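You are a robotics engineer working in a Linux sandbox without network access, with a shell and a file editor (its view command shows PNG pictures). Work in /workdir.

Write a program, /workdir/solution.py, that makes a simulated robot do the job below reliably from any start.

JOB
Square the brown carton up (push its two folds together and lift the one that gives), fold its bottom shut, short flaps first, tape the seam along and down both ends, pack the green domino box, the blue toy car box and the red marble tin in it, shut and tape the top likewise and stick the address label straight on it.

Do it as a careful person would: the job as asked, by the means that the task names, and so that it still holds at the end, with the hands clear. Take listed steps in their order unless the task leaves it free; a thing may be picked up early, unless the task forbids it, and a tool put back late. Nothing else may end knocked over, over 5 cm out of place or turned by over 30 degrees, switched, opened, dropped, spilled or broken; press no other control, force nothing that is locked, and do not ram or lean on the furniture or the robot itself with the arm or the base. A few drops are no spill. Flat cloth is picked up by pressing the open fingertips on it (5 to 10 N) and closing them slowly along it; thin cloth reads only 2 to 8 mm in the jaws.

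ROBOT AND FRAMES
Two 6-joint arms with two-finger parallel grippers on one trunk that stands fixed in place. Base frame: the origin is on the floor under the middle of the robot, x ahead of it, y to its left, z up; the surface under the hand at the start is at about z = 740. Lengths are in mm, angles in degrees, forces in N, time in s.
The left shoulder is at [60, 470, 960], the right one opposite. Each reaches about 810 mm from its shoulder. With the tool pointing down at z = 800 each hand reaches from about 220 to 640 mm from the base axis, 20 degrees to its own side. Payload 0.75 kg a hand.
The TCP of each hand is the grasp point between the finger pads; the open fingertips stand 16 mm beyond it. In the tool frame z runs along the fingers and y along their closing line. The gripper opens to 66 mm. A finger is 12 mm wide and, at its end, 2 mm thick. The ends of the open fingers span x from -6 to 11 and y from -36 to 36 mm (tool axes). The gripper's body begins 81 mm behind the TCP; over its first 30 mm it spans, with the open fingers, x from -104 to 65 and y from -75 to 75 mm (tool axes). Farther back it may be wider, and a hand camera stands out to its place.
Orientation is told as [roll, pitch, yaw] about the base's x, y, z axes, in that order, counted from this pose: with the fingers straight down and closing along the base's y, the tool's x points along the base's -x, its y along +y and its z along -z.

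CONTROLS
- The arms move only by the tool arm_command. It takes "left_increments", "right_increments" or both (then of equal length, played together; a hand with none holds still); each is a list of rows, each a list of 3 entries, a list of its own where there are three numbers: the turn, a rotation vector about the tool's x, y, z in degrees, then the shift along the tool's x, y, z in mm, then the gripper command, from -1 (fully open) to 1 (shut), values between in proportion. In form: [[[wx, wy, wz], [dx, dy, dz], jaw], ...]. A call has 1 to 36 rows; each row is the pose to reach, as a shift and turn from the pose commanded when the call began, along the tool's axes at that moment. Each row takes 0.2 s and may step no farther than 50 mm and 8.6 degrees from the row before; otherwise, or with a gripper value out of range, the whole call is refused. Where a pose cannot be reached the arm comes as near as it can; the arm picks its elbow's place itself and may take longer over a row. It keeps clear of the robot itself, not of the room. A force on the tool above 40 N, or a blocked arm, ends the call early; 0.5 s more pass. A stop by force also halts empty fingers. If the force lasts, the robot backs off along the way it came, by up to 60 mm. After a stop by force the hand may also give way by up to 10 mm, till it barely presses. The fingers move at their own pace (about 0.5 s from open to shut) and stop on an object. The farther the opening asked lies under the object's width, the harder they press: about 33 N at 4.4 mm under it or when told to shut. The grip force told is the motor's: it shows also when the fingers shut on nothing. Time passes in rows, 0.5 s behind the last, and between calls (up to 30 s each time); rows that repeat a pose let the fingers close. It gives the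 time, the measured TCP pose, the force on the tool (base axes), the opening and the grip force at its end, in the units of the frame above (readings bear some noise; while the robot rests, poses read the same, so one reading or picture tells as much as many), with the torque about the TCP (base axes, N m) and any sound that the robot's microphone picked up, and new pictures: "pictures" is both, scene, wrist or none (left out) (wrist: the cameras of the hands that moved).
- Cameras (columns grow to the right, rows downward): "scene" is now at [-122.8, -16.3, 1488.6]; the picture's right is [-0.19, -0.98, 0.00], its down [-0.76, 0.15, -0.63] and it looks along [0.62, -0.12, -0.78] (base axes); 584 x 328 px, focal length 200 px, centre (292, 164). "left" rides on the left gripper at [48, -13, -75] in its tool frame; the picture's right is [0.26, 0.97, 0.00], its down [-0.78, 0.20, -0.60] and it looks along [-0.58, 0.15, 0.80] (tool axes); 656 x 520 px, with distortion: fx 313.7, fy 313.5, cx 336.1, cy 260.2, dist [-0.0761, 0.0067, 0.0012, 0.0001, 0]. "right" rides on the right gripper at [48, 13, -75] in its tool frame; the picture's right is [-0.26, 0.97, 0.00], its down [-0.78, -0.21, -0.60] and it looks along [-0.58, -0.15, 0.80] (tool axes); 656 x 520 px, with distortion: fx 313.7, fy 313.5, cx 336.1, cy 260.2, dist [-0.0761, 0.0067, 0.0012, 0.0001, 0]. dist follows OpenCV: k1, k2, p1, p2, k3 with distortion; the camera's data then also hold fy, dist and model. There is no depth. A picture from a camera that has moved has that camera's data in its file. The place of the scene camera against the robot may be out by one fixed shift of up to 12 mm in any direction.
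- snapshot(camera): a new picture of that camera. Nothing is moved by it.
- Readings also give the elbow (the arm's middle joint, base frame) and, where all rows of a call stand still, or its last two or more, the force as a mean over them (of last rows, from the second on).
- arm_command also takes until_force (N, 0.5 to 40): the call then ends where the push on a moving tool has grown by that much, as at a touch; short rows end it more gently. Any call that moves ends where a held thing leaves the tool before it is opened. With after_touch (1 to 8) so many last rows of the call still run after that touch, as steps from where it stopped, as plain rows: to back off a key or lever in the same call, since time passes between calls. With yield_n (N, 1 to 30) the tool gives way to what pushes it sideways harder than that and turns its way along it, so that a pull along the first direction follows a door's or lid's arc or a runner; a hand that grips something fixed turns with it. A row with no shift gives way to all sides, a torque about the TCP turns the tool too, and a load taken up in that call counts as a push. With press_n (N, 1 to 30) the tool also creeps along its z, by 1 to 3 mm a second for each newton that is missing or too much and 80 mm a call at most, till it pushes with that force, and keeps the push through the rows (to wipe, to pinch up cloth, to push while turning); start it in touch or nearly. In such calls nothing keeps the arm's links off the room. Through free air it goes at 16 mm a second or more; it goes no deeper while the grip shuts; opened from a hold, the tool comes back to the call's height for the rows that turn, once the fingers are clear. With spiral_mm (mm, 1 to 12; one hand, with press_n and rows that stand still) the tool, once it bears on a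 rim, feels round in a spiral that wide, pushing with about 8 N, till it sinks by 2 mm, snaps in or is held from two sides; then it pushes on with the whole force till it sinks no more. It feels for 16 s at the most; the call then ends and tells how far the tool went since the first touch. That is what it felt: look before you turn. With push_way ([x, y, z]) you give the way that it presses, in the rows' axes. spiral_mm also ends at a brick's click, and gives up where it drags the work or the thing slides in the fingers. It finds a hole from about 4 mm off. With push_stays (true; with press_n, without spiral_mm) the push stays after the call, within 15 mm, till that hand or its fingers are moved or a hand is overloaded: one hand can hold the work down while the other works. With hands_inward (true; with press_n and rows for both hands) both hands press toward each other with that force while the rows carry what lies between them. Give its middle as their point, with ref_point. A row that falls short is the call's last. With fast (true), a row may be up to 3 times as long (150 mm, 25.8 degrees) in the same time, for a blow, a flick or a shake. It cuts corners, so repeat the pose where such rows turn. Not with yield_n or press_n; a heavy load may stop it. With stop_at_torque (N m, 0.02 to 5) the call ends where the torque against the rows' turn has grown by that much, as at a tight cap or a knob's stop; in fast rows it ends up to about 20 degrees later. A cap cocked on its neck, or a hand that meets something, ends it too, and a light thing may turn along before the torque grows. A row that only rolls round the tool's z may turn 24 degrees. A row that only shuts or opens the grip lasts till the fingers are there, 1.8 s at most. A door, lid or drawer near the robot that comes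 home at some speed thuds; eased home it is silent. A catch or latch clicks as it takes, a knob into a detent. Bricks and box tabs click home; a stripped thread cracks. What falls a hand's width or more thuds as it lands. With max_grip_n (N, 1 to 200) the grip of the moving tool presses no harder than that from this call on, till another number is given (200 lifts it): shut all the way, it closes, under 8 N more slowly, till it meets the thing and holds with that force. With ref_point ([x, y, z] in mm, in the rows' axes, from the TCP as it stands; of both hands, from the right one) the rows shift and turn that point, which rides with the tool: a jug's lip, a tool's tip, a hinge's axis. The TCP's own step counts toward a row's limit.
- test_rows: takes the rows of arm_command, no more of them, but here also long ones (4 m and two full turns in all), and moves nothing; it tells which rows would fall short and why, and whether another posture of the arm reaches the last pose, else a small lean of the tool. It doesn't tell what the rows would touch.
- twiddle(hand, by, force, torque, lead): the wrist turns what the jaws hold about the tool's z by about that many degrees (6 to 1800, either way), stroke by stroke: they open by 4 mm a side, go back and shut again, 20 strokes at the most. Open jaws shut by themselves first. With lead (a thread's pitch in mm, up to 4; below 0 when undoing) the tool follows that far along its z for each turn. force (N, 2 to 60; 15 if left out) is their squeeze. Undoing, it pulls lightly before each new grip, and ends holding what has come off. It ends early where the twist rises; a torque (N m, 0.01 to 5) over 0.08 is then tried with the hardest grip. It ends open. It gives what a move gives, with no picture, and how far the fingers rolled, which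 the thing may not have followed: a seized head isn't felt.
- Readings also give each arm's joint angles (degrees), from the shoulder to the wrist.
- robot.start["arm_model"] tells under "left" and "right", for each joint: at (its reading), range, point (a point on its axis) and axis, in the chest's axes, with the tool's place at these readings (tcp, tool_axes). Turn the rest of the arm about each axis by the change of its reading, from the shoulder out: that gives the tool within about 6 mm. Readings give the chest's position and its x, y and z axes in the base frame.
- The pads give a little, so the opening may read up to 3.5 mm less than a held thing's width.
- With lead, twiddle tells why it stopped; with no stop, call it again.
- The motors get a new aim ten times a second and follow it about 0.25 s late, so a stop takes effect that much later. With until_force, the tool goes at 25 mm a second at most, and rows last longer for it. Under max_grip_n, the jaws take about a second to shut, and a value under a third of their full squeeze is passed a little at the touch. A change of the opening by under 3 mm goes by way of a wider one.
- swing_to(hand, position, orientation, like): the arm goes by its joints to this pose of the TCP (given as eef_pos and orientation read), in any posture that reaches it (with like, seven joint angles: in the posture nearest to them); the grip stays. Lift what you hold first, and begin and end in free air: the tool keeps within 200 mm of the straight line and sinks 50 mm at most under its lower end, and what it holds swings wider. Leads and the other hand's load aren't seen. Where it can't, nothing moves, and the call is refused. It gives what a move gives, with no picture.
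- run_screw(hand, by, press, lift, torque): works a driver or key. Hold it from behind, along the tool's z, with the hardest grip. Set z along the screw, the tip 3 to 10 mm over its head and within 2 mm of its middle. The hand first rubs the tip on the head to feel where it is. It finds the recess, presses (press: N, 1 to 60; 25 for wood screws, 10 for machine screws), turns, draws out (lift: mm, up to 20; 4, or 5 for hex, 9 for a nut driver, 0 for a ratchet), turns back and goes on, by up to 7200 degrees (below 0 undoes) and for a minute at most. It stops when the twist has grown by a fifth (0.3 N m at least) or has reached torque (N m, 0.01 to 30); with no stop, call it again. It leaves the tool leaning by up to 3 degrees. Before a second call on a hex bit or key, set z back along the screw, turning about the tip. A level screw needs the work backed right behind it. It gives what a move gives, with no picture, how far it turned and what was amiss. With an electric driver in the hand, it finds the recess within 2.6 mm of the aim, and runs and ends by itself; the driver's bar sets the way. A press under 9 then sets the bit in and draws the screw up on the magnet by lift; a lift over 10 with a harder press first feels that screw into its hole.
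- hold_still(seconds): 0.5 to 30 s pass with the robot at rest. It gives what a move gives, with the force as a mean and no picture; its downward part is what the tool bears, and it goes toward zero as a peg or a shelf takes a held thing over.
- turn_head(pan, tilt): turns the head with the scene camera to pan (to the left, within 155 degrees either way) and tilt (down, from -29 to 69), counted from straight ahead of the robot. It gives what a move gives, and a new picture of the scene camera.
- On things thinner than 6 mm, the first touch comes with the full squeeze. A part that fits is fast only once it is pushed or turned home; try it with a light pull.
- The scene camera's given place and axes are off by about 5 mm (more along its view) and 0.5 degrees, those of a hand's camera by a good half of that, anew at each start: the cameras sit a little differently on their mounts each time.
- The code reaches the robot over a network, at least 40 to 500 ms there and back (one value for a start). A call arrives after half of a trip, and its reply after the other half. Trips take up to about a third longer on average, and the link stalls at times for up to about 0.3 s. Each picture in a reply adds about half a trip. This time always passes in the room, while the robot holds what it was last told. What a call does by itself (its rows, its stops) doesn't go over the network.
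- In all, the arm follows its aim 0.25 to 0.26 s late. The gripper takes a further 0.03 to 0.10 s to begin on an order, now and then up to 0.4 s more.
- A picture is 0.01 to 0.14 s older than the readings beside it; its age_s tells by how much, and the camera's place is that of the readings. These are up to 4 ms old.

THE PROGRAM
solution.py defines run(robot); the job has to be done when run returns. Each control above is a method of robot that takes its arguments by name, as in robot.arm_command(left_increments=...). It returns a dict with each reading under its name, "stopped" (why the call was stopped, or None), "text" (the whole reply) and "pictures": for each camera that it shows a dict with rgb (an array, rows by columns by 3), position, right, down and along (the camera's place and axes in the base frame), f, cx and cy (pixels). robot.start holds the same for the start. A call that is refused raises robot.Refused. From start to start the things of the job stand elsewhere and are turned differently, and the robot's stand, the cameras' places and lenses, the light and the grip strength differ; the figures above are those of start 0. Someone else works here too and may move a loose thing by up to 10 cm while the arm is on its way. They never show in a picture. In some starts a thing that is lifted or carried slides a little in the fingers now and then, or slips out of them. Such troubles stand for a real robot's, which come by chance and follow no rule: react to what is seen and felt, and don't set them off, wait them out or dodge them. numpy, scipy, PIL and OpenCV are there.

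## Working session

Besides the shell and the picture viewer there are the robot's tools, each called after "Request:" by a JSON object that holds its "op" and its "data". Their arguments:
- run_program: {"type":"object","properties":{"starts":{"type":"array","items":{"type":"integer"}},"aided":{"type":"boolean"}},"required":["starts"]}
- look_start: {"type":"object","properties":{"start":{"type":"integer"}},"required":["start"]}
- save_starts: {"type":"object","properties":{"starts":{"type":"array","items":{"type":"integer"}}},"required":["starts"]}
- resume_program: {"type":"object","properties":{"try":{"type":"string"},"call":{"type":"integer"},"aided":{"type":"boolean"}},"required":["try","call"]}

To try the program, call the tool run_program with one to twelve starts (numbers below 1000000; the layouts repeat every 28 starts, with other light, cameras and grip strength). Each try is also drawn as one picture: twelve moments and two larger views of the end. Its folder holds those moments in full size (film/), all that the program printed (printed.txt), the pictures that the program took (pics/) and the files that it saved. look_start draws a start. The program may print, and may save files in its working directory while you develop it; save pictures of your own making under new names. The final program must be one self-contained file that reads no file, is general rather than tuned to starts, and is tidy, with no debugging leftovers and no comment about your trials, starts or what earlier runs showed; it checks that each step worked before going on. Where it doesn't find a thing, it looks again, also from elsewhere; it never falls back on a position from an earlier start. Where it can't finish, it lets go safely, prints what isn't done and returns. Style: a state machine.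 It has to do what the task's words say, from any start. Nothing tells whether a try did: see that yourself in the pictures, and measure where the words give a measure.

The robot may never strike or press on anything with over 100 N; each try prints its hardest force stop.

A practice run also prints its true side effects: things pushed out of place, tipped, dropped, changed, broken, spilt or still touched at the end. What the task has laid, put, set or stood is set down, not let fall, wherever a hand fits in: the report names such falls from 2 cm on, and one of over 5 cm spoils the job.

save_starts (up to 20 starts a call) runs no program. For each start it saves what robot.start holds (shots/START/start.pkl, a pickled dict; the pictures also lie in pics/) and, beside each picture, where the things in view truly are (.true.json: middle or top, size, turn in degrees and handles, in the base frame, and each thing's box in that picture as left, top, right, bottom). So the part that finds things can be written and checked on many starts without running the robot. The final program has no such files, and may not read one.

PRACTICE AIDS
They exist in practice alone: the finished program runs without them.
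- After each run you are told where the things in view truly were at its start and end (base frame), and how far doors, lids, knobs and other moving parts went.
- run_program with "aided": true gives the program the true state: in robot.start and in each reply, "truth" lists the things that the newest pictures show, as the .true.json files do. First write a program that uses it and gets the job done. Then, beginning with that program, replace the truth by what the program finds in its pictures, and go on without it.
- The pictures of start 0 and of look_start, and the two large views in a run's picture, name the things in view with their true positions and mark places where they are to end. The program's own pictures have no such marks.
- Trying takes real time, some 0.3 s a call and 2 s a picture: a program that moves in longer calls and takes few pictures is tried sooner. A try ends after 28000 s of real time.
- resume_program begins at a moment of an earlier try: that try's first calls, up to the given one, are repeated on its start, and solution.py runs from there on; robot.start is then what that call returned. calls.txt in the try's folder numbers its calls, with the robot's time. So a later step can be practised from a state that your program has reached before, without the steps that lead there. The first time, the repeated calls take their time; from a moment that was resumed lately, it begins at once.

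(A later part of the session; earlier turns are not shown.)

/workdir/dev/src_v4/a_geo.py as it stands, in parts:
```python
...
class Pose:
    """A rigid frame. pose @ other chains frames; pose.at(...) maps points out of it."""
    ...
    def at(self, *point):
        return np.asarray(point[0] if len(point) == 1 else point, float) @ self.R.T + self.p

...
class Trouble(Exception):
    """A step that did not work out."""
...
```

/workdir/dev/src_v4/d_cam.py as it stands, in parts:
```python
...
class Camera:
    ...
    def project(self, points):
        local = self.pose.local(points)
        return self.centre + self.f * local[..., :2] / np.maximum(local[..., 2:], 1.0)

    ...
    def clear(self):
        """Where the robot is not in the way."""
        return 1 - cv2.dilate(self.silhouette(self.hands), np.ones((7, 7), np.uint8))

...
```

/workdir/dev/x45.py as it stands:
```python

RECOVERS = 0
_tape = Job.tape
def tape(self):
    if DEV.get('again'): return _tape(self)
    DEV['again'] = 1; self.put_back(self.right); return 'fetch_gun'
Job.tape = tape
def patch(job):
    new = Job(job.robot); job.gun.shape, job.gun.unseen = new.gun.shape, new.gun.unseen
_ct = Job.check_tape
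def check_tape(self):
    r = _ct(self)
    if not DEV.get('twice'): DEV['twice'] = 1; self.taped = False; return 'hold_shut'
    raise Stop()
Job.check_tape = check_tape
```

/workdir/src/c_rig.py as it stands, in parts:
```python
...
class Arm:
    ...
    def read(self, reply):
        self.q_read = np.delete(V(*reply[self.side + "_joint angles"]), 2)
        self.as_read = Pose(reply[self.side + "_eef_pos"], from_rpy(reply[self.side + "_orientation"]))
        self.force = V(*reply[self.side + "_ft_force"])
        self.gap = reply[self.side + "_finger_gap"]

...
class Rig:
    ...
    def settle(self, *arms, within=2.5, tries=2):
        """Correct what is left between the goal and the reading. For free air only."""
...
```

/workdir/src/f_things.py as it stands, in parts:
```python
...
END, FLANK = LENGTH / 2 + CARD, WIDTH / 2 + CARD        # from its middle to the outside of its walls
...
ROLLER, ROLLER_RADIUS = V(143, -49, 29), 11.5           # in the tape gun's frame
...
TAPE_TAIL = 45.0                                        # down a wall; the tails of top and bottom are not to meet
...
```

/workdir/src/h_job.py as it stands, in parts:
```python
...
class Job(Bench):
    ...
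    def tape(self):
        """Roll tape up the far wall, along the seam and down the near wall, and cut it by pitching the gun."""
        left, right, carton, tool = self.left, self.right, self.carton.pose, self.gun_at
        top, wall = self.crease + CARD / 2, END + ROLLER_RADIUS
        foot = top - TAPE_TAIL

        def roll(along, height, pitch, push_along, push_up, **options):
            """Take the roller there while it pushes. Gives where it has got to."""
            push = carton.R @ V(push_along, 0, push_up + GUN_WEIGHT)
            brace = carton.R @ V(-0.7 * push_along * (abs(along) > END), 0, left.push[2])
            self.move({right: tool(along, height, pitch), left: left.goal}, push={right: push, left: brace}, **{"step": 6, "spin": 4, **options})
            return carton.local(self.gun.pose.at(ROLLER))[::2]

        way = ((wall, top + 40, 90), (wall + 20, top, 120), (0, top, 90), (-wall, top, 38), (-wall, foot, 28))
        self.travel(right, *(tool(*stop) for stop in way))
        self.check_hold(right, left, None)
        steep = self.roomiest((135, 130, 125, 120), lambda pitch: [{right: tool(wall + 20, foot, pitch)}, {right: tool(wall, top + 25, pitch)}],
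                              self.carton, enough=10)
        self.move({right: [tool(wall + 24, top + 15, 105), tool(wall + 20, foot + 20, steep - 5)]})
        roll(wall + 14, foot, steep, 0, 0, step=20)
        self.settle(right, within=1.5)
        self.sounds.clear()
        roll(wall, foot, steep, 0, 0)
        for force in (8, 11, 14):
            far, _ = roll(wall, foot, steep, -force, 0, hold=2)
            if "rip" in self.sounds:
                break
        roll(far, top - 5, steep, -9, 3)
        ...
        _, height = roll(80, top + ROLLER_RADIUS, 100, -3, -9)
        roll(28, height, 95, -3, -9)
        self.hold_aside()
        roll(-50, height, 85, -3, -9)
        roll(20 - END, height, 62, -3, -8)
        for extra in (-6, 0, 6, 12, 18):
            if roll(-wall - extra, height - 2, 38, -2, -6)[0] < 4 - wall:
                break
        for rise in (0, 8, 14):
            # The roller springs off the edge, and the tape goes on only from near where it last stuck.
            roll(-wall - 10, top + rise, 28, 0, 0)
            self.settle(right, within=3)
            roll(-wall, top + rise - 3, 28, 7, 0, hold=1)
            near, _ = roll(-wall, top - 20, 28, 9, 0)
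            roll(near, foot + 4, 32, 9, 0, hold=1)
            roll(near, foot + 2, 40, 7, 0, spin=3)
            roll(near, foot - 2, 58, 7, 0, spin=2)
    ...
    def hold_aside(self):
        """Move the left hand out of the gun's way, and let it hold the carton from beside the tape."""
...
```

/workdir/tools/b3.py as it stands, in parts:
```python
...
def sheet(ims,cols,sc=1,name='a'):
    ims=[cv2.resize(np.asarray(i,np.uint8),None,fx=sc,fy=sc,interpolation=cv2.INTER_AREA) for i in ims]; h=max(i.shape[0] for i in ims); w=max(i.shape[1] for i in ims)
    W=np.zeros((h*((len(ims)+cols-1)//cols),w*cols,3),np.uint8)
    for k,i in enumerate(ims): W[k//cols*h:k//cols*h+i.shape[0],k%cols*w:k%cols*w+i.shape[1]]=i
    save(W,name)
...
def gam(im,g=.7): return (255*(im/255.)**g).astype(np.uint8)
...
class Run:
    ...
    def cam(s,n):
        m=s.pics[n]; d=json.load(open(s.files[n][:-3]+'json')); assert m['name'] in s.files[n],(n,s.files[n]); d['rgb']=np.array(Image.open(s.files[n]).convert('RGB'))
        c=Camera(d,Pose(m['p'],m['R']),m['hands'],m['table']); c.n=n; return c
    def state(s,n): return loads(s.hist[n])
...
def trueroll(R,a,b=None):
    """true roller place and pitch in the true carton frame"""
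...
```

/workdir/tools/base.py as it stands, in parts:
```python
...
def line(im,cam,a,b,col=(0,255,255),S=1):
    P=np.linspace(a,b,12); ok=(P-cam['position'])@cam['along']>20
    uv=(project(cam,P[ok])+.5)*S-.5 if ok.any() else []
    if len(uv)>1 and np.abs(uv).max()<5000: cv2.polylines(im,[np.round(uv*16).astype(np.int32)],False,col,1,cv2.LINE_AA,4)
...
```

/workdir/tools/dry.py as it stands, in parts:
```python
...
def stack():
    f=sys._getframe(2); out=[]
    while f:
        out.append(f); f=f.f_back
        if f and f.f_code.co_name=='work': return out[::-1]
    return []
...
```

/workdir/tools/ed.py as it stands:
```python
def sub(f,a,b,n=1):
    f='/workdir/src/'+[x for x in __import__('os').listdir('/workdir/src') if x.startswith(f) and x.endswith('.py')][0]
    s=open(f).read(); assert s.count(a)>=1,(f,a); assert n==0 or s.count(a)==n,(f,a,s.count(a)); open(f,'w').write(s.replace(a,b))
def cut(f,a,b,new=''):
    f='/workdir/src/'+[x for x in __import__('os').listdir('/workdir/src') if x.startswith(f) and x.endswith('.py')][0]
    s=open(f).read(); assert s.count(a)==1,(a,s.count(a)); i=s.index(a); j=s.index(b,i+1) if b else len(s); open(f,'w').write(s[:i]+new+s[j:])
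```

Request:
{"op": "resume_program", "data": {"try": "070_start25", "call": 155, "aided": true}}

```text
start 25: the program ran to its end; ended at 546 s after 80 calls; force stops 0; side effects: none; picture: runs/078_start25/film.png
truly, at the start (base frame, mm): green domino box middle [492.0, 203.0, 758.0], turned 16.0 degrees; brown carton inside top [460.0, -45.0, 828.0], turned -90.0 degrees; blue toy car box middle [572.0, 318.0, 760.0], turned 139.0 degrees; red marble tin middle [410.0, -420.0, 766.0], turned -90.0 degrees; address label middle [623.0, 190.0, 815.0], turned -90.0 degrees; brown carton back bottom flap middle [411.0, -215.0, 752.0], turned to 0.0 degrees (shut 90.0, open 0.0); brown carton front bottom flap middle [411.0, -45.0, 742.0], turned to 0.0 degrees (shut 90.0, open 0.0); brown carton left bottom flap middle [415.0, -10.0, 749.0], turned to 0.0 degrees (shut 90.0, open 0.0); brown carton back wall middle [505.0, -215.0, 752.0], turned to 178.0 degrees (shut 90.0, open 0.0); brown carton left wall middle [505.0, -10.0, 749.0], turned to 2.0 degrees (shut 90.0, open 0.0); brown carton back top flap middle [599.0, -215.0, 752.0], turned to 0.0 degrees (shut 90.0, open 0.0); brown carton front top flap middle [599.0, -45.0, 742.0], turned to 0.0 degrees (shut 90.0, open 0.0); brown carton left top flap middle [595.0, -10.0, 749.0], turned to 0.0 degrees (shut 90.0, open 0.0)
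truly, at the end (base frame, mm): brown carton middle [335.0, 34.0, 876.0], turned -47.0 degrees; green domino box middle [504.0, 215.0, 758.0], turned 15.0 degrees; brown carton inside top [398.0, 93.0, 921.0], turned -47.0 degrees; blue toy car box middle [572.0, 318.0, 760.0], turned 139.0 degrees; red marble tin middle [410.0, -420.0, 766.0], turned -90.0 degrees; address label middle [623.0, 190.0, 815.0], turned -90.0 degrees; brown carton back wall middle [466.0, 148.0, 876.0], turned to 92.3 degrees (shut 90.0, open 0.0); brown carton back bottom flap middle [441.0, 124.0, 953.0], turned to 53.4 degrees (shut 90.0, open 0.0); brown carton right bottom flap middle [455.0, 35.0, 922.0], turned to 91.1 degrees (shut 90.0, open 0.0); brown carton left bottom flap middle [346.0, 148.0, 923.0], turned to 89.7 degrees (shut 90.0, open 0.0); brown carton right wall middle [484.0, 2.0, 876.0], turned to 87.7 degrees (shut 90.0, open 0.0); brown carton left wall middle [317.0, 180.0, 876.0], turned to 87.7 degrees (shut 90.0, open 0.0); brown carton front bottom flap middle [360.0, 58.0, 953.0], turned to 53.4 degrees (shut 90.0, open 0.0); label feeder middle [656.0, 190.0, 777.0], turned -90.0 degrees; brown carton right top flap middle [483.0, 2.0, 787.0], turned to -0.0 degrees (shut 90.0, open 0.0); brown carton left top flap middle [317.0, 180.0, 787.0], turned to -0.0 degrees (shut 90.0, open 0.0)
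truly, parts that move: brown carton back bottom flap turns from 90 (shut) to 0 (open) degrees: 0 at the start, 0 to 90.3 on the way, 53.4 at the end; brown carton front bottom flap turns from 90 (shut) to 0 (open) degrees: 0 at the start, 0 to 90.3 on the way, 53.4 at the end; brown carton left bottom flap turns from 90 (shut) to 0 (open) degrees: 0 at the start, 0 to 91.9 on the way, 89.7 at the end; brown carton back wall turns from 90 (shut) to 0 (open) degrees: 178 at the start, 89.9 to 178 on the way, 92.3 at the end; brown carton left wall turns from 90 (shut) to 0 (open) degrees: 2 at the start, 2 to 90.1 on the way, 87.7 at the end; brown carton back top flap turns from 90 (shut) to 0 (open) degrees: 0 at the start, 0 to 0 on the way, 0 at the end; brown carton front top flap turns from 90 (shut) to 0 (open) degrees: 0 at the start, -1.3 to 4.7 on the way, -0.5 at the end; brown carton left top flap turns from 90 (shut) to 0 (open) degrees: 0 at the start, 0 to 0 on the way, -0 at the end
```

```bash
cd /workdir; W=200 tools/log 078; python3 -c "
exec(open('tools/b3.py').read())
R=Run('078/25')
for a in [k for k in sorted(R.hist) if R.state(k)['state']=='tape']: trueroll(R,a)
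ns=[n for n,p in R.pics.items() if 'check_tape' in p['where']]
sheet([gam(R.cam(n).rgb)[30:550,250:906] if R.cam(n).rgb.shape[1]>700 else gam(R.cam(n).rgb) for n in ns],2,.8)
" | grep -v "hold goal\|chec goal\|put_ goal" | sed 's/| read[^|]*//' | cut -c1-120
```

```text
02:44:39
-- 078_start25
resumed, off by [0.3 0.2 -0.3 -0.6 -0.5 1.2] [0.9 0.9 -0.1 5.3 -0.5 -4.5]
#162 t378 == fetch_gun [402 -59] -41 [2 95 95 90 90] | [350 -119 876] -41 bb=90 bt=-3 fb=90 ft=4 lb=92 lw=88 rb=92
#164 t384 confirm tape gun q0.60 s0.78 d [9 -2 0] [0 0 -1] err [-5 -2 0]
#185 t433 == tape [402 -59] -41 [2 95 95 90 90] | [351 -118 876] -41 bb=90 bt=-3 fb=90 ft=4 lb=92 lw=88 rb=92
#206 t472 ! tape:1747 roll>move heard: snap
#234 t538 confirm carton q0.73 s0.82 d [-104 113 0] [0 0 -5] [1 95 95 90 90]
#234 t538 confirm carton q0.78 s0.84 d [-104 113 0] [0 0 -5] [2 95 95 21 55]
#234 t538 == shift [397 95] -46 [2 95 95 21 55] | [335 34 876] -47 bb=53 bt=-3 fb=53 ft=-0 lb=90 lw=88 rb=91
shift: the right hand cannot reach [303. 2. 913.]
#235 t546 == recover [397 95] -46 [2 95 95 21 55] | [335 34 876] -47 bb=53 bt=-3 fb=53 ft=-0 lb=90 lw=88 rb=91
#235 t546 end
186 1724 trav goal 135 0 40 90 | true 133 4 35 91 ax -4 -2 | F 0 3 -3 g22.1
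189 1728 move goal 155 0 -25 130 | true 155 -6 -34 130 ax -3 -0 | F -8 -7 -6 g22.1
190 1729 roll goal 149 0 -45 135 | true 149 -6 -52 135 ax -3 -0 | F 1 2 -1 g22.1
191 1730 sett goal 149 0 -45 135 | true 149 -10 -49 136 ax -3 -0 | F 0 0 -5 g22.1
192 1730 sett goal 149 0 -45 135 | true 150 -9 -48 136 ax -3 -0 | F -1 0 -5 g22.1
193 1732 roll goal 135 0 -45 135 | true 137 -8 -51 136 ax -3 -0 | F 9 8 -7 g22.1
194 1734 roll goal 135 0 -45 135 | true 136 -9 -56 134 ax -2 -1 | F 12 6 -5 g22.2
195 1734 roll goal 135 0 -45 135 | true 136 -8 -61 132 ax -2 -1 | F 9 3 -6 g22.5
196 1734 roll goal 135 0 -45 135 | true 137 -7 -67 129 ax -1 -1 | F 11 5 -7 g23.3
197 1737 roll goal 126 0 -5 135 | true 137 -5 -33 127 ax -1 -2 | F 5 1 -8 g24.2 rip
198 1741 roll goal 123 0 14 135 | true 139 0 -10 127 ax -0 -2 | F -4 -9 -7 g24.2
199 1743 roll goal 110 0 13 120 | true 138 -10 -27 112 ax 1 -0 | F 12 9 -3 g24.2
200 1744 roll goal 80 0 11 100 | true 139 -11 -27 87 ax 3 1 | F 14 9 -3 g24.3
201 1745 roll goal 28 0 -19 95 | true 140 -12 -35 75 ax 6 1 | F 21 4 2 g26.4
206 1747 roll goal -50 0 -19 85 | true 102 -23 -44 69 ax 3 5 | F 13 -9 -6 g25.3 snap
207 1748 roll goal -103 0 -19 62 | true -54 -14 -57 70 ax -6 2 | F 4 -9 -6 g22.9
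208 1750 roll goal -129 0 -21 38 | true -69 -8 -62 47 ax -8 -0 | F 7 -9 -6 g22.9
209 1754 roll goal -145 0 0 28 | true -78 -2 -32 37 ax -9 -2 | F 10 -10 -5 g22.8
210 1755 sett goal -145 0 0 28 | true -75 0 -28 36 ax -9 -3 | F -4 4 -4 g22.8
211 1755 sett goal -145 0 0 28 | true -71 -4 -21 36 ax -9 -3 | F 2 0 -6 g22.8
212 1756 roll goal -135 0 -3 28 | true -55 -3 -26 37 ax -11 -3 | F -7 8 -6 g22.8
213 1757 roll goal -135 0 -20 28 | true -53 -5 -40 37 ax -12 -3 | F -2 0 -1 g22.8
214 1758 roll goal -124 0 -41 32 | true -44 -8 -70 41 ax -14 -2 | F -9 9 -6 g22.8
215 1759 roll goal -124 0 -43 40 | true -50 -8 -73 49 ax -14 -1 | F -8 10 -6 g22.8
216 1760 roll goal -124 0 -47 58 | true -56 -8 -73 67 ax -14 1 | F -6 10 -5 g22.8
217 1761 roll goal -159 0 -45 55 | true -105 -8 -71 64 ax -12 1 | F 6 -9 -5 g22.8
218 1764 move goal -169 0 60 55 | true -112 -7 35 64 ax -11 1 | F 8 -9 -10 g22.8
219 1765 pres goal -169 0 60 55 | true -113 -6 34 64 ax -11 1 | F 6 -8 -9 g22.8
220 1766 move goal -169 0 60 55 | true -113 -6 34 64 ax -11 1 | F 6 -7 -7 g22.8Traceback (most recent call last):
  File "<string>", line 6, in <module>
    sheet([gam(R.cam(n).rgb)[30:550,250:906] if R.cam(n).rgb.shape[1]>700 else gam(R.cam(n).rgb) for n in ns],2,.8)
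    ~~~~~^^^^^^^^^^^^^^^^^^^^^^^^^^^^^^^^^^^^^^^^^^^^^^^^^^^^^^^^^^^^^^^^^^^^^^^^^^^^^^^^^^^^^^^^^^^^^^^^^^^^^^^^^^
  File "<string>", line 10, in sheet
ValueError: max() iterable argument is empty
```

View /workdir/view/a.png

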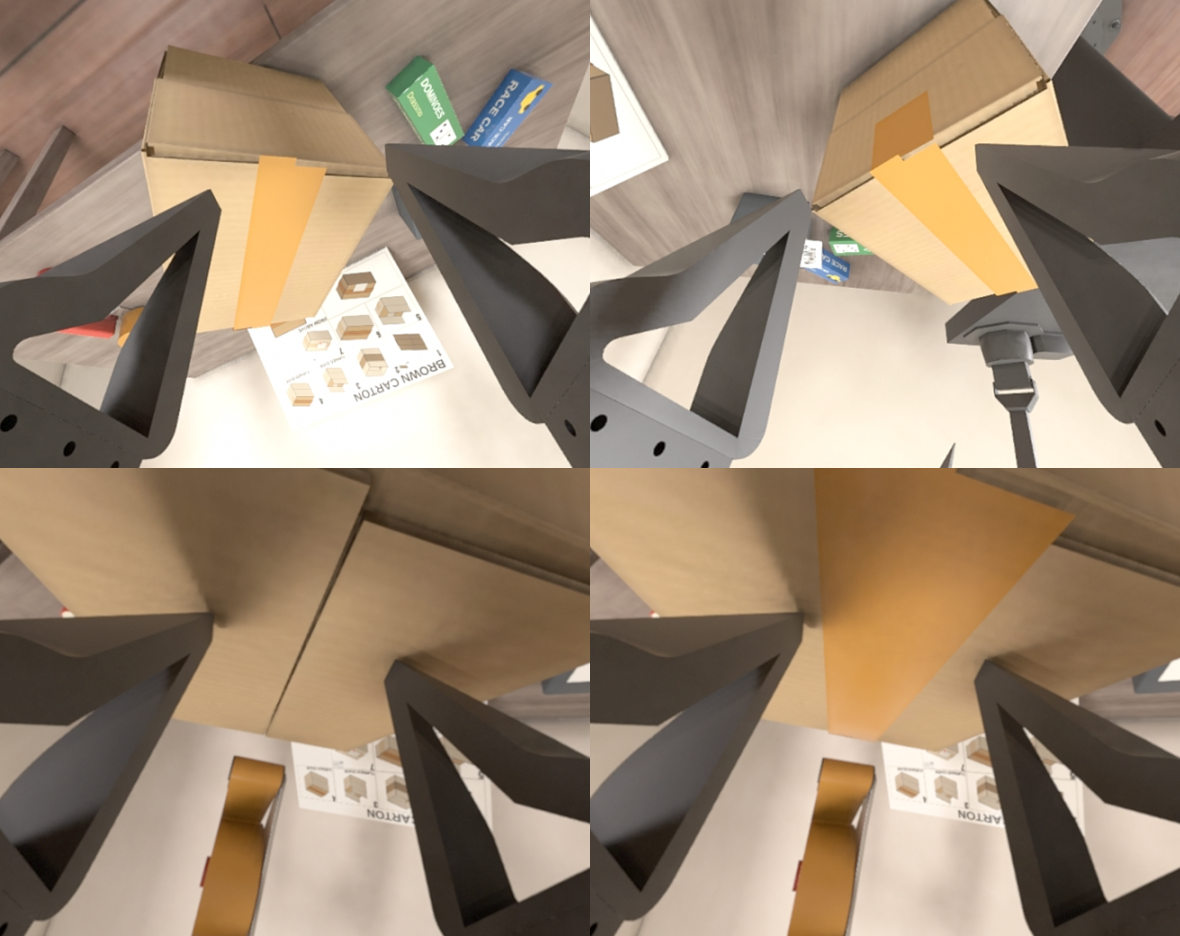

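```bash
cd /workdir && python3 - <<'E'
exec(open('tools/ed.py').read())
cut('h','        roll(wall + 14, foot, steep, 0, 0, step=20)','        for rise in (0, 8, 14):','''        snug = right.gap
        for force in (8, 11, 14):
            roll(wall + 14, foot + 5, steep, 0, 0, step=20)
            self.settle(right, within=1.5)
            self.sounds.clear()
            roll(wall, foot + 5, steep, 0, 0)
            far, _ = roll(wall, foot + 5, steep, -force, 0, hold=2)
            roll(far, top, steep, -force, 3)
            if "rip" in self.sounds:
                break
            roll(wall + 14, top, steep, 0, 0)
        else:
            raise Trouble("the tape does not take")
        for above in riding + np.arange(2, 45, 6):
            # The push prises the fingers apart, and the roller trails below its reading by that.
            if roll(far - 3, above, steep, -6, 3)[1] - 5 - 6.5 * (right.gap - snug) > riding - 3:
                break
        roll(END - 6, above - 5, steep - 5, -3, 0)
        if roll(END - 12, riding + 1, 120, -3, -7)[1] < top - 3:
            raise Trouble("the roller does not get over the edge")
        _, height = roll(80, riding, 100, -3, -9)
        roll(28, height, 95, -3, -9)
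        self.hold_aside()
        roll(-40, height, 80, -3, -9)
        roll(25 - END, height, 58, -3, -8)
        for extra in (-6, 0, 6, 12, 18):
            if roll(-wall - extra, height - 2, 38, -2, -6)[0] < -wall - 2:
                break
''')
sub('h','''        foot = top - TAPE_TAIL
''','''        foot, riding = top - TAPE_TAIL, top + ROLLER_RADIUS
''')
E
tools/mk stop=turn_over x=x45.py 070/25:155; cat > /tmp/tp.py <<'E'
exec(open('/workdir/tools/b3.py').read())
R=Run(sys.argv[1])
for a in [k for k in sorted(R.hist) if R.state(k)['state']=='tape']: trueroll(R,a)
ns=[n for n,p in R.pics.items() if 'check_tape' in p['where']]
if ns: sheet([gam(R.cam(n).rgb)[30:550,250:906] if R.cam(n).rgb.shape[1]>700 else gam(R.cam(n).rgb) for n in ns],2,.7)
E
cat > tools/tp <<'E'
#!/bin/bash
python3 /tmp/tp.py $1 | grep -v "hold goal\|chec goal\|put_ goal" | sed 's/ ax [-0-9]* [-0-9]*//; s/goal //; s/read //; s/true //' | cut -c1-120
E
chmod +x tools/tp; cp /tmp/tp.py tools/tp.py; sed -i 's#/tmp/tp.py#/workdir/tools/tp.py#' tools/tp
```

```text
070_start25 155
built 02:45:57
```

Request:
{"op": "resume_program", "data": {"try": "070_start25", "call": 155, "aided": true}}

```text
start 25: the program ran to its end; ended at 781 s after 192 calls; force stops 0; side effects: none; picture: runs/079_start25/film.png
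truly, at the start (base frame, mm): green domino box middle [492.0, 203.0, 758.0], turned 16.0 degrees; brown carton inside top [460.0, -45.0, 828.0], turned -90.0 degrees; blue toy car box middle [572.0, 318.0, 760.0], turned 139.0 degrees; red marble tin middle [410.0, -420.0, 766.0], turned -90.0 degrees; address label middle [623.0, 190.0, 815.0], turned -90.0 degrees; brown carton back bottom flap middle [411.0, -215.0, 752.0], turned to 0.0 degrees (shut 90.0, open 0.0); brown carton front bottom flap middle [411.0, -45.0, 742.0], turned to 0.0 degrees (shut 90.0, open 0.0); brown carton left bottom flap middle [415.0, -10.0, 749.0], turned to 0.0 degrees (shut 90.0, open 0.0); brown carton back wall middle [505.0, -215.0, 752.0], turned to 178.0 degrees (shut 90.0, open 0.0); brown carton left wall middle [505.0, -10.0, 749.0], turned to 2.0 degrees (shut 90.0, open 0.0); brown carton back top flap middle [599.0, -215.0, 752.0], turned to 0.0 degrees (shut 90.0, open 0.0); brown carton front top flap middle [599.0, -45.0, 742.0], turned to 0.0 degrees (shut 90.0, open 0.0); brown carton left top flap middle [595.0, -10.0, 749.0], turned to 0.0 degrees (shut 90.0, open 0.0)
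truly, at the end (base frame, mm): brown carton middle [352.0, -117.0, 876.0], turned -41.0 degrees; green domino box middle [492.0, 203.0, 758.0], turned 16.0 degrees; brown carton inside top [409.0, -52.0, 921.0], turned -41.0 degrees; blue toy car box middle [572.0, 318.0, 760.0], turned 139.0 degrees; red marble tin middle [410.0, -420.0, 766.0], turned -90.0 degrees; address label middle [623.0, 190.0, 815.0], turned -90.0 degrees; brown carton right bottom flap middle [472.0, -105.0, 922.0], turned to 92.0 degrees (shut 90.0, open 0.0); brown carton right wall middle [503.0, -135.0, 876.0], turned to 88.0 degrees (shut 90.0, open 0.0); brown carton front bottom flap middle [381.0, -85.0, 927.0], turned to 90.2 degrees (shut 90.0, open 0.0); brown carton back bottom flap middle [443.0, -23.0, 927.0], turned to 90.3 degrees (shut 90.0, open 0.0); brown carton left bottom flap middle [352.0, -3.0, 923.0], turned to 90.5 degrees (shut 90.0, open 0.0); brown carton right top flap middle [503.0, -135.0, 787.0], turned to -0.0 degrees (shut 90.0, open 0.0); brown carton back wall middle [471.0, 9.0, 876.0], turned to 92.0 degrees (shut 90.0, open 0.0); brown carton left wall middle [320.0, 27.0, 876.0], turned to 88.0 degrees (shut 90.0, open 0.0); brown carton front top flap middle [353.0, -116.0, 783.0], turned to 1.5 degrees (shut 90.0, open 0.0); brown carton back top flap middle [472.0, 10.0, 783.0], turned to -0.9 degrees (shut 90.0, open 0.0)
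truly, parts that move: brown carton back bottom flap turns from 90 (shut) to 0 (open) degrees: 0 at the start, 0 to 90.4 on the way, 90.3 at the end; brown carton front bottom flap turns from 90 (shut) to 0 (open) degrees: 0 at the start, 0 to 90.3 on the way, 90.2 at the end; brown carton left bottom flap turns from 90 (shut) to 0 (open) degrees: 0 at the start, 0 to 91.9 on the way, 90.5 at the end; brown carton back wall turns from 90 (shut) to 0 (open) degrees: 178 at the start, 92 to 178 on the way, 92 at the end; brown carton left wall turns from 90 (shut) to 0 (open) degrees: 2 at the start, 2 to 88 on the way, 88 at the end; brown carton back top flap turns from 90 (shut) to 0 (open) degrees: 0 at the start, -3.3 to 1.3 on the way, -0.9 at the end; brown carton front top flap turns from 90 (shut) to 0 (open) degrees: 0 at the start, -0.1 to 4.7 on the way, 1.5 at the end; brown carton left top flap turns from 90 (shut) to 0 (open) degrees: 0 at the start, 0 to 0 on the way, 0 at the end
```

```bash
cd /workdir; W=200 tools/log 079; tools/tp 079/25
```

```text
02:53:40
-- 079_start25
resumed, off by [0.3 0.2 -0.3 -0.6 -0.5 1.2] [0.9 0.9 -0.1 5.3 -0.5 -4.5]
#162 t378 == fetch_gun [402 -59] -41 [2 95 95 90 90] | [350 -119 876] -41 bb=90 bt=-3 fb=90 ft=5 lb=92 lw=88 rb=92
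#164 t384 confirm tape gun q0.57 s0.78 d [10 -1 0] [0 0 -1] err [-7 -3 0]
#170 t394 confirm tape gun q0.49 s0.63 d [1 -2 0] [0 0 5] err [-3 -2 0]
#191 t440 == tape [402 -59] -41 [2 95 95 90 90] | [351 -118 876] -41 bb=90 bt=-3 fb=90 ft=4 lb=92 lw=88 rb=92
#219 t494 ! tape:1761 roll>move heard: snap, rip
#223 t501 ! tape:1765 roll>move heard: snap
#241 t545 confirm carton q0.88 s0.91 d [2 14 0] [0 0 0] [3 95 95 90 90]
#241 t545 confirm carton q0.89 s0.91 d [2 14 0] [0 0 0] [3 95 95 88 89]
#241 t545 == check_tape [413 -49] -41 [3 95 95 88 89] | [353 -116 876] -41 bb=90 fb=90 ft=1 lb=91 lw=88 rb=92
#245 t560 -> turn_over orange 0.672/1 orange 0.710/1 orange 1.000/1 orange 1.000/1.0
#245 t560 == hold_shut [413 -49] -41 [3 95 95 90 90] | [353 -116 876] -41 bb=90 fb=90 ft=1 lb=91 lw=88 rb=92
#259 t590 == fetch_gun [406 -52] -41 [2 95 95 90 90] | [349 -119 876] -41 bb=90 bt=-3 fb=90 ft=4 lb=90 lw=88 rb=92
#267 t608 has_moved tape gun q0.69 s0.96 d [-1 0 0] [0 0 0] err [-1 -4 0]
#276 t631 == tape [406 -52] -41 [2 95 95 90 90] | [350 -118 876] -41 bb=90 bt=-2 fb=90 ft=3 lb=91 lw=88 rb=92
#279 t634 confirm tape gun q0.85 s0.92 d [6 0 -18] [0 -4 0] err [1 4 4]
#332 t740 ! tape:1772 put_back>travel heard: snap
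#343 t767 == check_tape [411 -50] -41 [2 95 95 87 90] | [352 -117 876] -41 bb=90 bt=-1 fb=90 ft=2 lb=90 lw=88 rb=92
#347 t781 -> turn_over orange 0.575/1 orange 1.000/1 orange 1.000/1 orange 1.000/1.0
#347 t781 end
192 1724 trav 135 0 40 90 | 132 2 33 | 135 -5 32 91 | F -1 0 -5 g21.8
195 1728 move 155 0 -25 130 | 154 3 -35 | 155 -6 -34 131 | F -8 -7 -5 g21.8
196 1731 roll 149 0 -40 135 | 149 4 -48 | 150 -5 -47 136 | F 1 1 -1 g21.8
197 1732 sett 149 0 -40 135 | 147 -1 -51 | 147 -12 -50 137 | F 1 1 -5 g21.8
198 1732 sett 149 0 -40 135 | 147 0 -41 | 149 -9 -41 136 | F 2 1 -6 g21.8
199 1734 roll 135 0 -40 135 | 136 2 -46 | 138 -8 -46 135 | F 9 8 -6 g21.8
200 1735 roll 135 0 -40 135 | 134 1 -48 | 137 -8 -52 133 | F 10 5 -6 g21.9 rip
201 1736 roll 134 0 0 135 | 131 2 -7 | 137 -7 -13 132 | F 4 -1 -8 g22.8 rip
202 1744 roll 131 0 13 135 | 127 3 11 | 133 -7 4 133 | F 3 -1 -7 g22.8 rip
203 1744 roll 131 0 19 135 | 118 4 18 | 120 -4 16 135 | F 0 0 -9 g21.9
204 1746 roll 118 0 15 130 | 109 5 12 | 109 -2 12 132 | F 9 8 -2 g22.0
205 1747 roll 111 0 12 120 | 99 5 9 | 95 -4 12 125 | F 7 8 3 g22.1 rip
206 1749 roll 80 0 11 100 | 68 5 7 | 57 -6 12 107 | F 5 6 6 g22.7 rip, rip
207 1750 roll 28 0 7 95 | 17 5 7 | 6 -6 11 102 | F 3 6 7 g22.7 rip
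212 1752 roll -40 0 7 80 | -43 7 10 | -44 -9 10 81 | F 4 -5 7 g21.9 rip, rip, rip
213 1753 roll -98 0 7 58 | -99 3 0 | -79 -12 10 50 | F 5 -7 0 g23.8 rip
214 1755 roll -129 0 5 38 | -132 1 -6 | -117 -14 10 31 | F 8 -9 -4 g23.8
215 1755 roll -135 0 5 38 | -143 -1 -14 | -148 -12 -18 41 | F 7 -8 -5 g22.2
216 1759 roll -145 0 0 28 | -150 4 -10 | -154 -8 -16 33 | F 11 -9 -5 g22.5
217 1760 sett -145 0 0 28 | -149 6 -4 | -151 -5 -10 31 | F -5 5 -3 g22.5
218 1760 sett -145 0 0 28 | -148 0 -1 | -150 -13 -8 31 | F -2 2 -5 g22.5
219 1761 roll -135 0 -3 28 | -130 5 -4 | -133 -7 -9 32 | F -13 12 -4 g22.5 snap, rip
220 1762 roll -135 0 -20 28 | -130 8 -20 | -133 -3 -27 33 | F 2 -6 -3 g22.5
221 1763 roll -130 0 -41 32 | -127 7 -46 | -133 -8 -53 37 | F -12 10 -5 g22.6
222 1764 roll -130 0 -43 40 | -127 5 -51 | -133 -8 -57 45 | F -11 9 -5 g22.6
223 1765 roll -130 0 -47 58 | -133 8 -51 | -143 -5 -54 64 | F -10 9 -1 g22.6 snap
224 1766 roll -159 0 -45 55 | -164 3 -52 | -170 -8 -56 60 | F 8 -9 -6 g22.6
225 1769 move -169 0 60 55 | -174 5 53 | -183 -7 49 60 | F 9 -10 -9 g22.6
226 1770 pres -169 0 60 55 | -174 5 52 | -182 -7 49 60 | F 9 -11 -9 g22.6
227 1771 move -169 0 60 55 | -174 4 53 | -183 -7 49 60 | F 9 -9 -9 g22.6
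277 1724 trav 135 0 40 90 | 132 3 33 | 133 10 30 92 | F -2 -4 -7 g21.9
280 1728 move 155 0 -25 130 | 154 5 -35 | 154 3 -31 131 | F -6 -6 -4 g21.9
281 1731 roll 149 0 -40 135 | 149 4 -50 | 150 2 -47 136 | F 1 1 -1 g21.9
282 1732 sett 149 0 -40 135 | 148 0 -47 | 149 -1 -45 137 | F 3 2 -5 g21.9
283 1732 sett 149 0 -40 135 | 149 -1 -48 | 149 -3 -45 136 | F 5 4 -5 g21.9
284 1734 roll 135 0 -40 135 | 137 0 -48 | 137 -2 -46 136 | F 8 7 -6 g21.9
285 1735 roll 135 0 -40 135 | 133 -1 -49 | 137 -5 -54 132 | F 12 5 -5 g22.0 rip
286 1736 roll 133 0 0 135 | 130 2 -9 | 137 -2 -17 131 | F 7 3 -9 g22.3
287 1744 roll 130 0 13 135 | 130 3 3 | 138 0 -6 130 | F 3 -1 -8 g22.4 rip
288 1744 roll 130 0 19 135 | 124 4 15 | 131 -1 6 132 | F 3 0 -7 g22.4
289 1744 roll 130 0 25 135 | 118 5 20 | 123 0 15 134 | F 0 0 -8 g22.2
290 1746 roll 118 0 21 130 | 111 4 14 | 112 0 12 131 | F 8 8 -3 g21.7
291 1747 roll 111 0 12 120 | 100 4 6 | 94 2 12 126 | F 6 6 0 g22.0 rip
292 1749 roll 80 0 12 100 | 67 4 6 | 56 0 12 107 | F 5 8 5 g22.3 rip, rip
293 1750 roll 28 0 6 95 | 16 6 6 | 4 4 11 102 | F 4 6 8 g22.3 rip
298 1752 roll -40 0 6 80 | -48 7 10 | -55 1 11 84 | F 2 -3 8 g22.1 rip, rip, rip
299 1753 roll -98 0 6 58 | -98 4 0 | -77 0 11 50 | F 5 -6 1 g23.4 rip
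300 1755 roll -129 0 4 38 | -132 2 -5 | -118 -3 9 31 | F 7 -7 -2 g23.5 rip, rip
301 1755 roll -135 0 4 38 | -144 -1 -17 | -151 -9 -22 42 | F 9 -8 -5 g22.2
302 1759 roll -145 0 0 28 | -148 3 -9 | -154 -5 -15 33 | F 8 -8 -4 g22.2
303 1760 sett -145 0 0 28 | -149 3 -3 | -149 -6 -8 30 | F -3 2 -5 g22.0
304 1760 sett -145 0 0 28 | -146 0 -2 | -147 -9 -7 30 | F 2 -2 -6 g22.0
305 1761 roll -135 0 -3 28 | -132 4 -7 | -134 -6 -14 32 | F -13 9 -4 g22.1
306 1762 roll -135 0 -20 28 | -131 6 -23 | -133 -3 -29 32 | F -5 1 0 g22.1
307 1763 roll -131 0 -41 32 | -127 7 -48 | -133 -3 -57 38 | F -12 10 -6 g22.4
308 1764 roll -131 0 -43 40 | -126 5 -53 | -134 -4 -62 46 | F -9 8 -5 g22.4
309 1765 roll -131 0 -47 58 | -135 8 -51 | -146 0 -57 65 | F -10 7 -2 g22.4
310 1766 roll -159 0 -45 55 | -165 3 -53 | -174 -5 -59 61 | F 7 -7 -6 g22.4
311 1759 roll -145 0 8 28 | -149 4 -1 | -155 -3 -12 34 | F 9 -9 -6 g22.4
312 1760 sett -145 0 8 28 | -151 6 3 | -156 -2 -8 33 | F -4 4 -4 g22.4
313 1760 sett -145 0 8 28 | -145 0 7 | -151 -8 -3 33 | F 2 -1 -5 g22.4
314 1761 roll -135 0 5 28 | -128 5 5 | -135 -3 -6 34 | F -11 10 -5 g22.4
315 1762 roll -135 0 -20 28 | -129 7 -20 | -133 0 -30 34 | F -2 0 -2 g22.4
316 1763 roll -129 0 -41 32 | -126 8 -46 | -133 0 -57 39 | F -12 9 -5 g22.5
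317 1764 roll -129 0 -43 40 | -125 5 -53 | -135 -3 -64 47 | F -10 9 -6 g22.4
318 1765 roll -129 0 -47 58 | -134 7 -51 | -146 1 -57 65 | F -12 7 -1 g22.7
319 1766 roll -159 0 -45 55 | -165 3 -53 | -177 -5 -61 62 | F 7 -8 -5 g22.7
320 1759 roll -145 0 14 28 | -150 4 5 | -157 -4 -8 35 | F 9 -8 -5 g22.7
321 1760 sett -145 0 14 28 | -148 5 10 | -155 -3 -3 33 | F -3 2 -5 g22.7
322 1760 sett -145 0 14 28 | -148 2 13 | -153 -8 1 33 | F -6 5 -5 g22.7
323 1761 roll -135 0 11 28 | -126 4 9 | -132 -4 -2 34 | F -10 10 -5 g22.7
324 1762 roll -135 0 -20 28 | -127 6 -22 | -134 -1 -34 35 | F -3 1 -1 g22.7
325 1763 roll -127 0 -41 32 | -124 7 -47 | -133 -2 -60 39 | F -13 8 -5 g22.8
326 1764 roll -127 0 -43 40 | -123 5 -53 | -134 -2 -64 47 | F -10 9 -6 g22.8
327 1765 roll -127 0 -47 58 | -133 7 -50 | -147 1 -57 66 | F -11 8 -2 g22.7
328 1766 roll -159 0 -45 55 | -165 2 -53 | -179 -4 -60 62 | F 7 -7 -4 g22.7
329 1769 move -169 0 60 55 | -173 4 53 | -188 -4 45 62 | F 7 -7 -8 g22.7
330 1770 pres -169 0 60 55 | -174 4 54 | -187 -3 45 62 | F 7 -8 -9 g22.7
331 1771 move -169 0 60 55 | -174 4 54 | -185 -4 46 61 | F 6 -8 -8 g22.7
```

View /workdir/view/a.png

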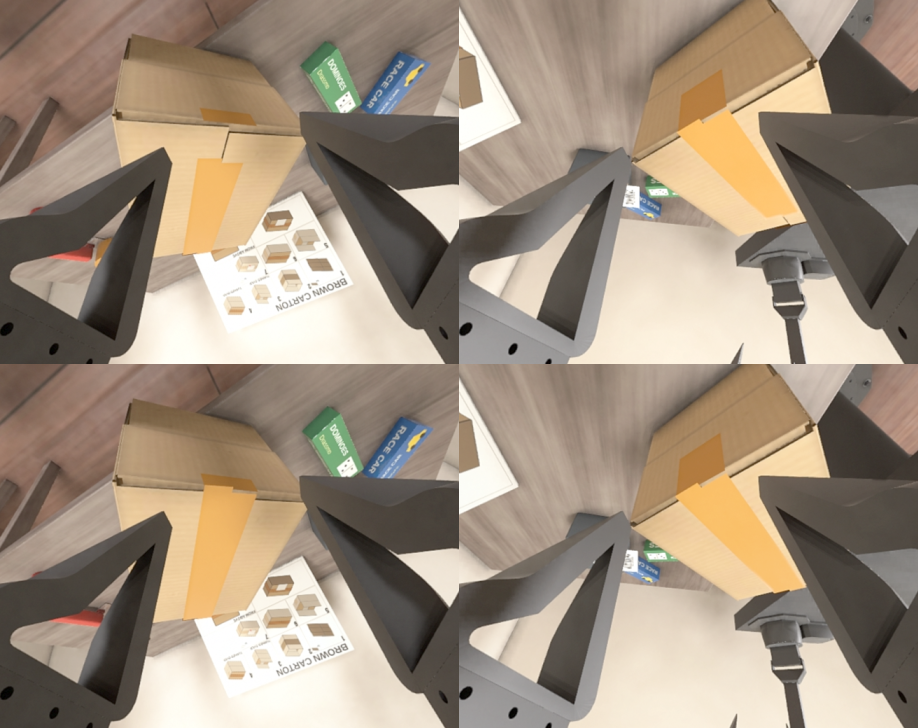

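```bash
cd /workdir && cat >> tools/b3.py <<'E'
def unfolded(R,n1,n2,px=.5):
    """near wall, top and far wall side by side, from the two pictures of check_tape"""
    F=Pose(*R.T[n1]['things']['carton'][:2]); top=[R.state(k)['job']['crease'] for k in sorted(R.hist) if k<=n1][-1]+1.75
    s,y=np.meshgrid(np.arange(-END-80,END+80,px),np.arange(45,-45,-px)); P=np.stack([np.clip(s,-END,END),y,top-np.maximum(abs(s)-END,0)],-1); out=0
    for n,m in ((n1,s<0),(n2,s>=0)):
        c=R.cam(n); uv=c.project(F.at(P.reshape(-1,3))).reshape(*s.shape,2).astype(np.float32); out=out+cv2.remap(gam(c.rgb,.9),uv[...,0],uv[...,1],cv2.INTER_LINEAR)*m[...,None]
    out=out.astype(np.uint8)
    for v in [e*(END+d) for e in (-1,1) for d in (0,20,40,60)]: x=int((v+END+80)/px); cv2.line(out,(x,0),(x,14),(0,0,255),1)
    return out
def tapes(r):
    R=Run(r); ns=[n for n,p in R.pics.items() if 'check_tape' in p['where']]
    return [cv2.putText(unfolded(R,a,b),'%s %d'%(r,a),(330,20),0,.6,(0,0,0),2) for a,b in zip(ns[::2],ns[1::2])]
E
python3 -c "
exec(open('tools/b3.py').read())
out=[]
for d in sorted(glob.glob('runs/0[5-7]*/dev.pk')):
    r=d.split('/')[1].replace('_start','/')
    try: t=tapes(r); out+=t
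    except Exception as e: pass
print(len(out)); sheet(out[-12:],2,.75)
"
```

```text
21
```

View /workdir/view/a.png

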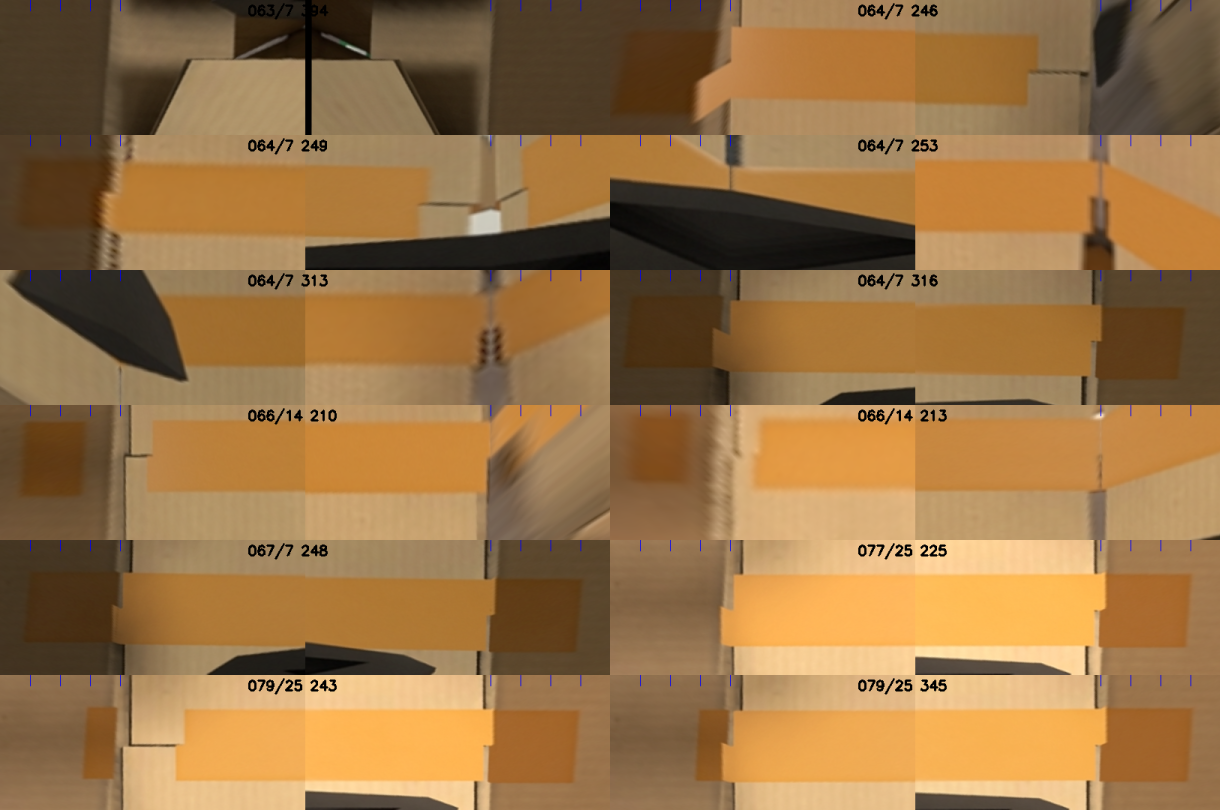

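```bash
cd /workdir && cat src/d_cam.py | sed -n 1,100p
```

```text
# ---------------------------------------------------------------- cameras and colours


NEAREST_EDGE = 225      # the robot's stand hides the table nearer than this


def mount_of(data):
    """The pose (x right, y down, z along) that the robot tells for a picture."""
    return Pose(data["position"], axes(data["along"], x=data["right"]))


def ramp(values, low, high):
    return np.clip((values - low) / (high - low), 0, 1)


class Camera:
    """A picture, freed of lens distortion, with the pose that it was taken from."""

    def __init__(self, data, pose, hands=(), table_colour=None):
        rgb = np.asarray(data["rgb"], np.uint8)
        zoom = 2 if data["f"] < 250 else 1
        self.pose, self.hands, self.table_colour = pose, hands, table_colour
        self.size = (rgb.shape[1] * zoom, rgb.shape[0] * zoom)
        self.f, self.centre = data["f"] * zoom * 0.96, V(data["cx"], data["cy"]) * zoom
        lens = np.array([[data["f"], 0, data["cx"]], [0, data.get("fy", data["f"]), data["cy"]], [0, 0, 1]])
        ideal = np.array([[self.f, 0, self.centre[0]], [0, self.f, self.centre[1]], [0, 0, 1]])
        maps = cv2.initUndistortRectifyMap(lens, V(*data.get("dist", np.zeros(5))), None, ideal, self.size, cv2.CV_32FC1)
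        self.rgb = cv2.remap(rgb, *maps, cv2.INTER_CUBIC, borderMode=cv2.BORDER_REPLICATE)

    def project(self, points):
        local = self.pose.local(points)
        return self.centre + self.f * local[..., :2] / np.maximum(local[..., 2:], 1.0)

    def on_level(self, pixel, z):
        ray = self.pose.R @ np.append((pixel - self.centre) / self.f, 1)
        return self.pose.p + ray * (z - self.pose.p[2]) / min(ray[2], -1e-3)

    def silhouette(self, parts, near=12.0):
        """The mask that convex parts, each given by its corner points, cover in the picture."""
        mask = np.zeros(self.size[::-1], np.uint8)
        for points in parts:
            local = self.pose.local(points)
            ahead, behind = local[local[:, 2] >= near], local[local[:, 2] < near][:, None]
            cuts = ahead + (behind - ahead) * (ahead[:, 2:] - near) / (ahead[:, 2:] - behind[:, :, 2:])
            local = np.vstack([ahead, cuts.reshape(-1, 3)])
            if len(local):
                pixels = np.clip(self.centre + self.f * local[:, :2] / local[:, 2:], -2e4, 2e4)
                cv2.fillConvexPoly(mask, cv2.convexHull(np.round(16 * pixels).astype(np.int32)), 1, cv2.LINE_8, 4)
        return mask

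    @cached_property
    def clear(self):
        """Where the robot is not in the way."""
        return 1 - cv2.dilate(self.silhouette(self.hands), np.ones((7, 7), np.uint8))

    def pixels_at(self, points):
        """Rows and columns of those points that the picture shows."""
        pixels = np.round(self.project(points)).astype(int)
        columns, rows = pixels[((pixels >= 0) & (pixels < self.size)).all(1)].T
        return rows[self.clear[rows, columns] > 0], columns[self.clear[rows, columns] > 0]

    @cached_property
    def colours(self):
        """How surely each pixel has each of the job's colours, from 0 to 1, judged against the table's."""
        r, g, b = np.moveaxis(np.log(cv2.GaussianBlur(self.rgb.astype(np.float32), None, 0.8) + 3) - self.table_colour, 2, 0)
        warm, cool, light = r - g, b - g, np.maximum(np.maximum(r, g), b)
        lit = ramp(light, -1.35, -0.95)
        brownish = ramp(cool, -0.09, -0.19) * ramp(warm, -0.12, -0.02) * ramp(warm + 0.6 * cool, 0.22, 0.08) * lit
        return {"lit": lit, "brown": brownish, "table": ramp(np.hypot(warm, cool), 0.14, 0.1) * ramp(np.abs(g), 0.7, 0.5),
                "orange": brownish * ramp(warm - cool, 0.5, 0.7) * ramp(warm, 0.12, 0.2),
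                "red": ramp(warm + 0.4 * cool, 0.3, 0.55) * lit,
                "green": ramp(warm + cool, -0.2, -0.45) * ramp(cool, 0.15, 0.05) * ramp(warm, -0.15, -0.25) * lit,
                "blue": ramp(cool - warm, 0.45, 0.7) * ramp(cool, 0.15, 0.28) * lit,
                "yellow": ramp(cool, -0.3, -0.6) * ramp(warm + 0.15 * cool, 0.08, 0) * ramp(light, 0, 0.3),
                "white": ramp(light - 2.5 * np.maximum(warm, -0.14), 0.55, 0.85) * ramp(np.hypot(warm + 0.1, cool), 0.24, 0.17)}

    def share(self, colour, points):
        """How much of a colour the picture shows at these points, and how many of them it shows."""
        seen = self.pixels_at(points)
        return float(self.colours[colour][seen].sum() / max(len(seen[0]), 1)), len(seen[0]) / len(points)


def table_colour(cameras):
    """The colour that these pictures show the bare table in, as logarithms."""
    points = lattice(np.linspace(300, 700, 40), np.linspace(-560, 420, 60), (TABLE,))
    logs = np.log(np.vstack([camera.rgb[camera.pixels_at(points)] for camera in cameras]) + 3.0)
    tints = logs[:, [0, 2]] - logs[:, 1:2]
    middle = V(0.15, -0.12)
    for radius in (0.15, 0.1, 0.07, 0.05, 0.05):
        near = np.linalg.norm(tints - middle, axis=1) < radius
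        middle = np.median(tints[near], axis=0) if near.any() else middle
    return (np.median(logs[near if near.any() else ~near, 1]) + V(middle[0], 0, middle[1])).astype(np.float32)


def table_edge(camera):
    """How far ahead the table begins, or comes out from under the robot's stand."""
    rows = [lattice((x,), range(-500, 300, 5), (TABLE,)) for x in range(400, NEAREST_EDGE - 1, -5)]
    shares = V(*(camera.share("table", row)[0] + camera.share("brown", row)[0] for row in rows))
    return rows[np.cumsum(shares - 0.62).argmax()][0, 0]
```

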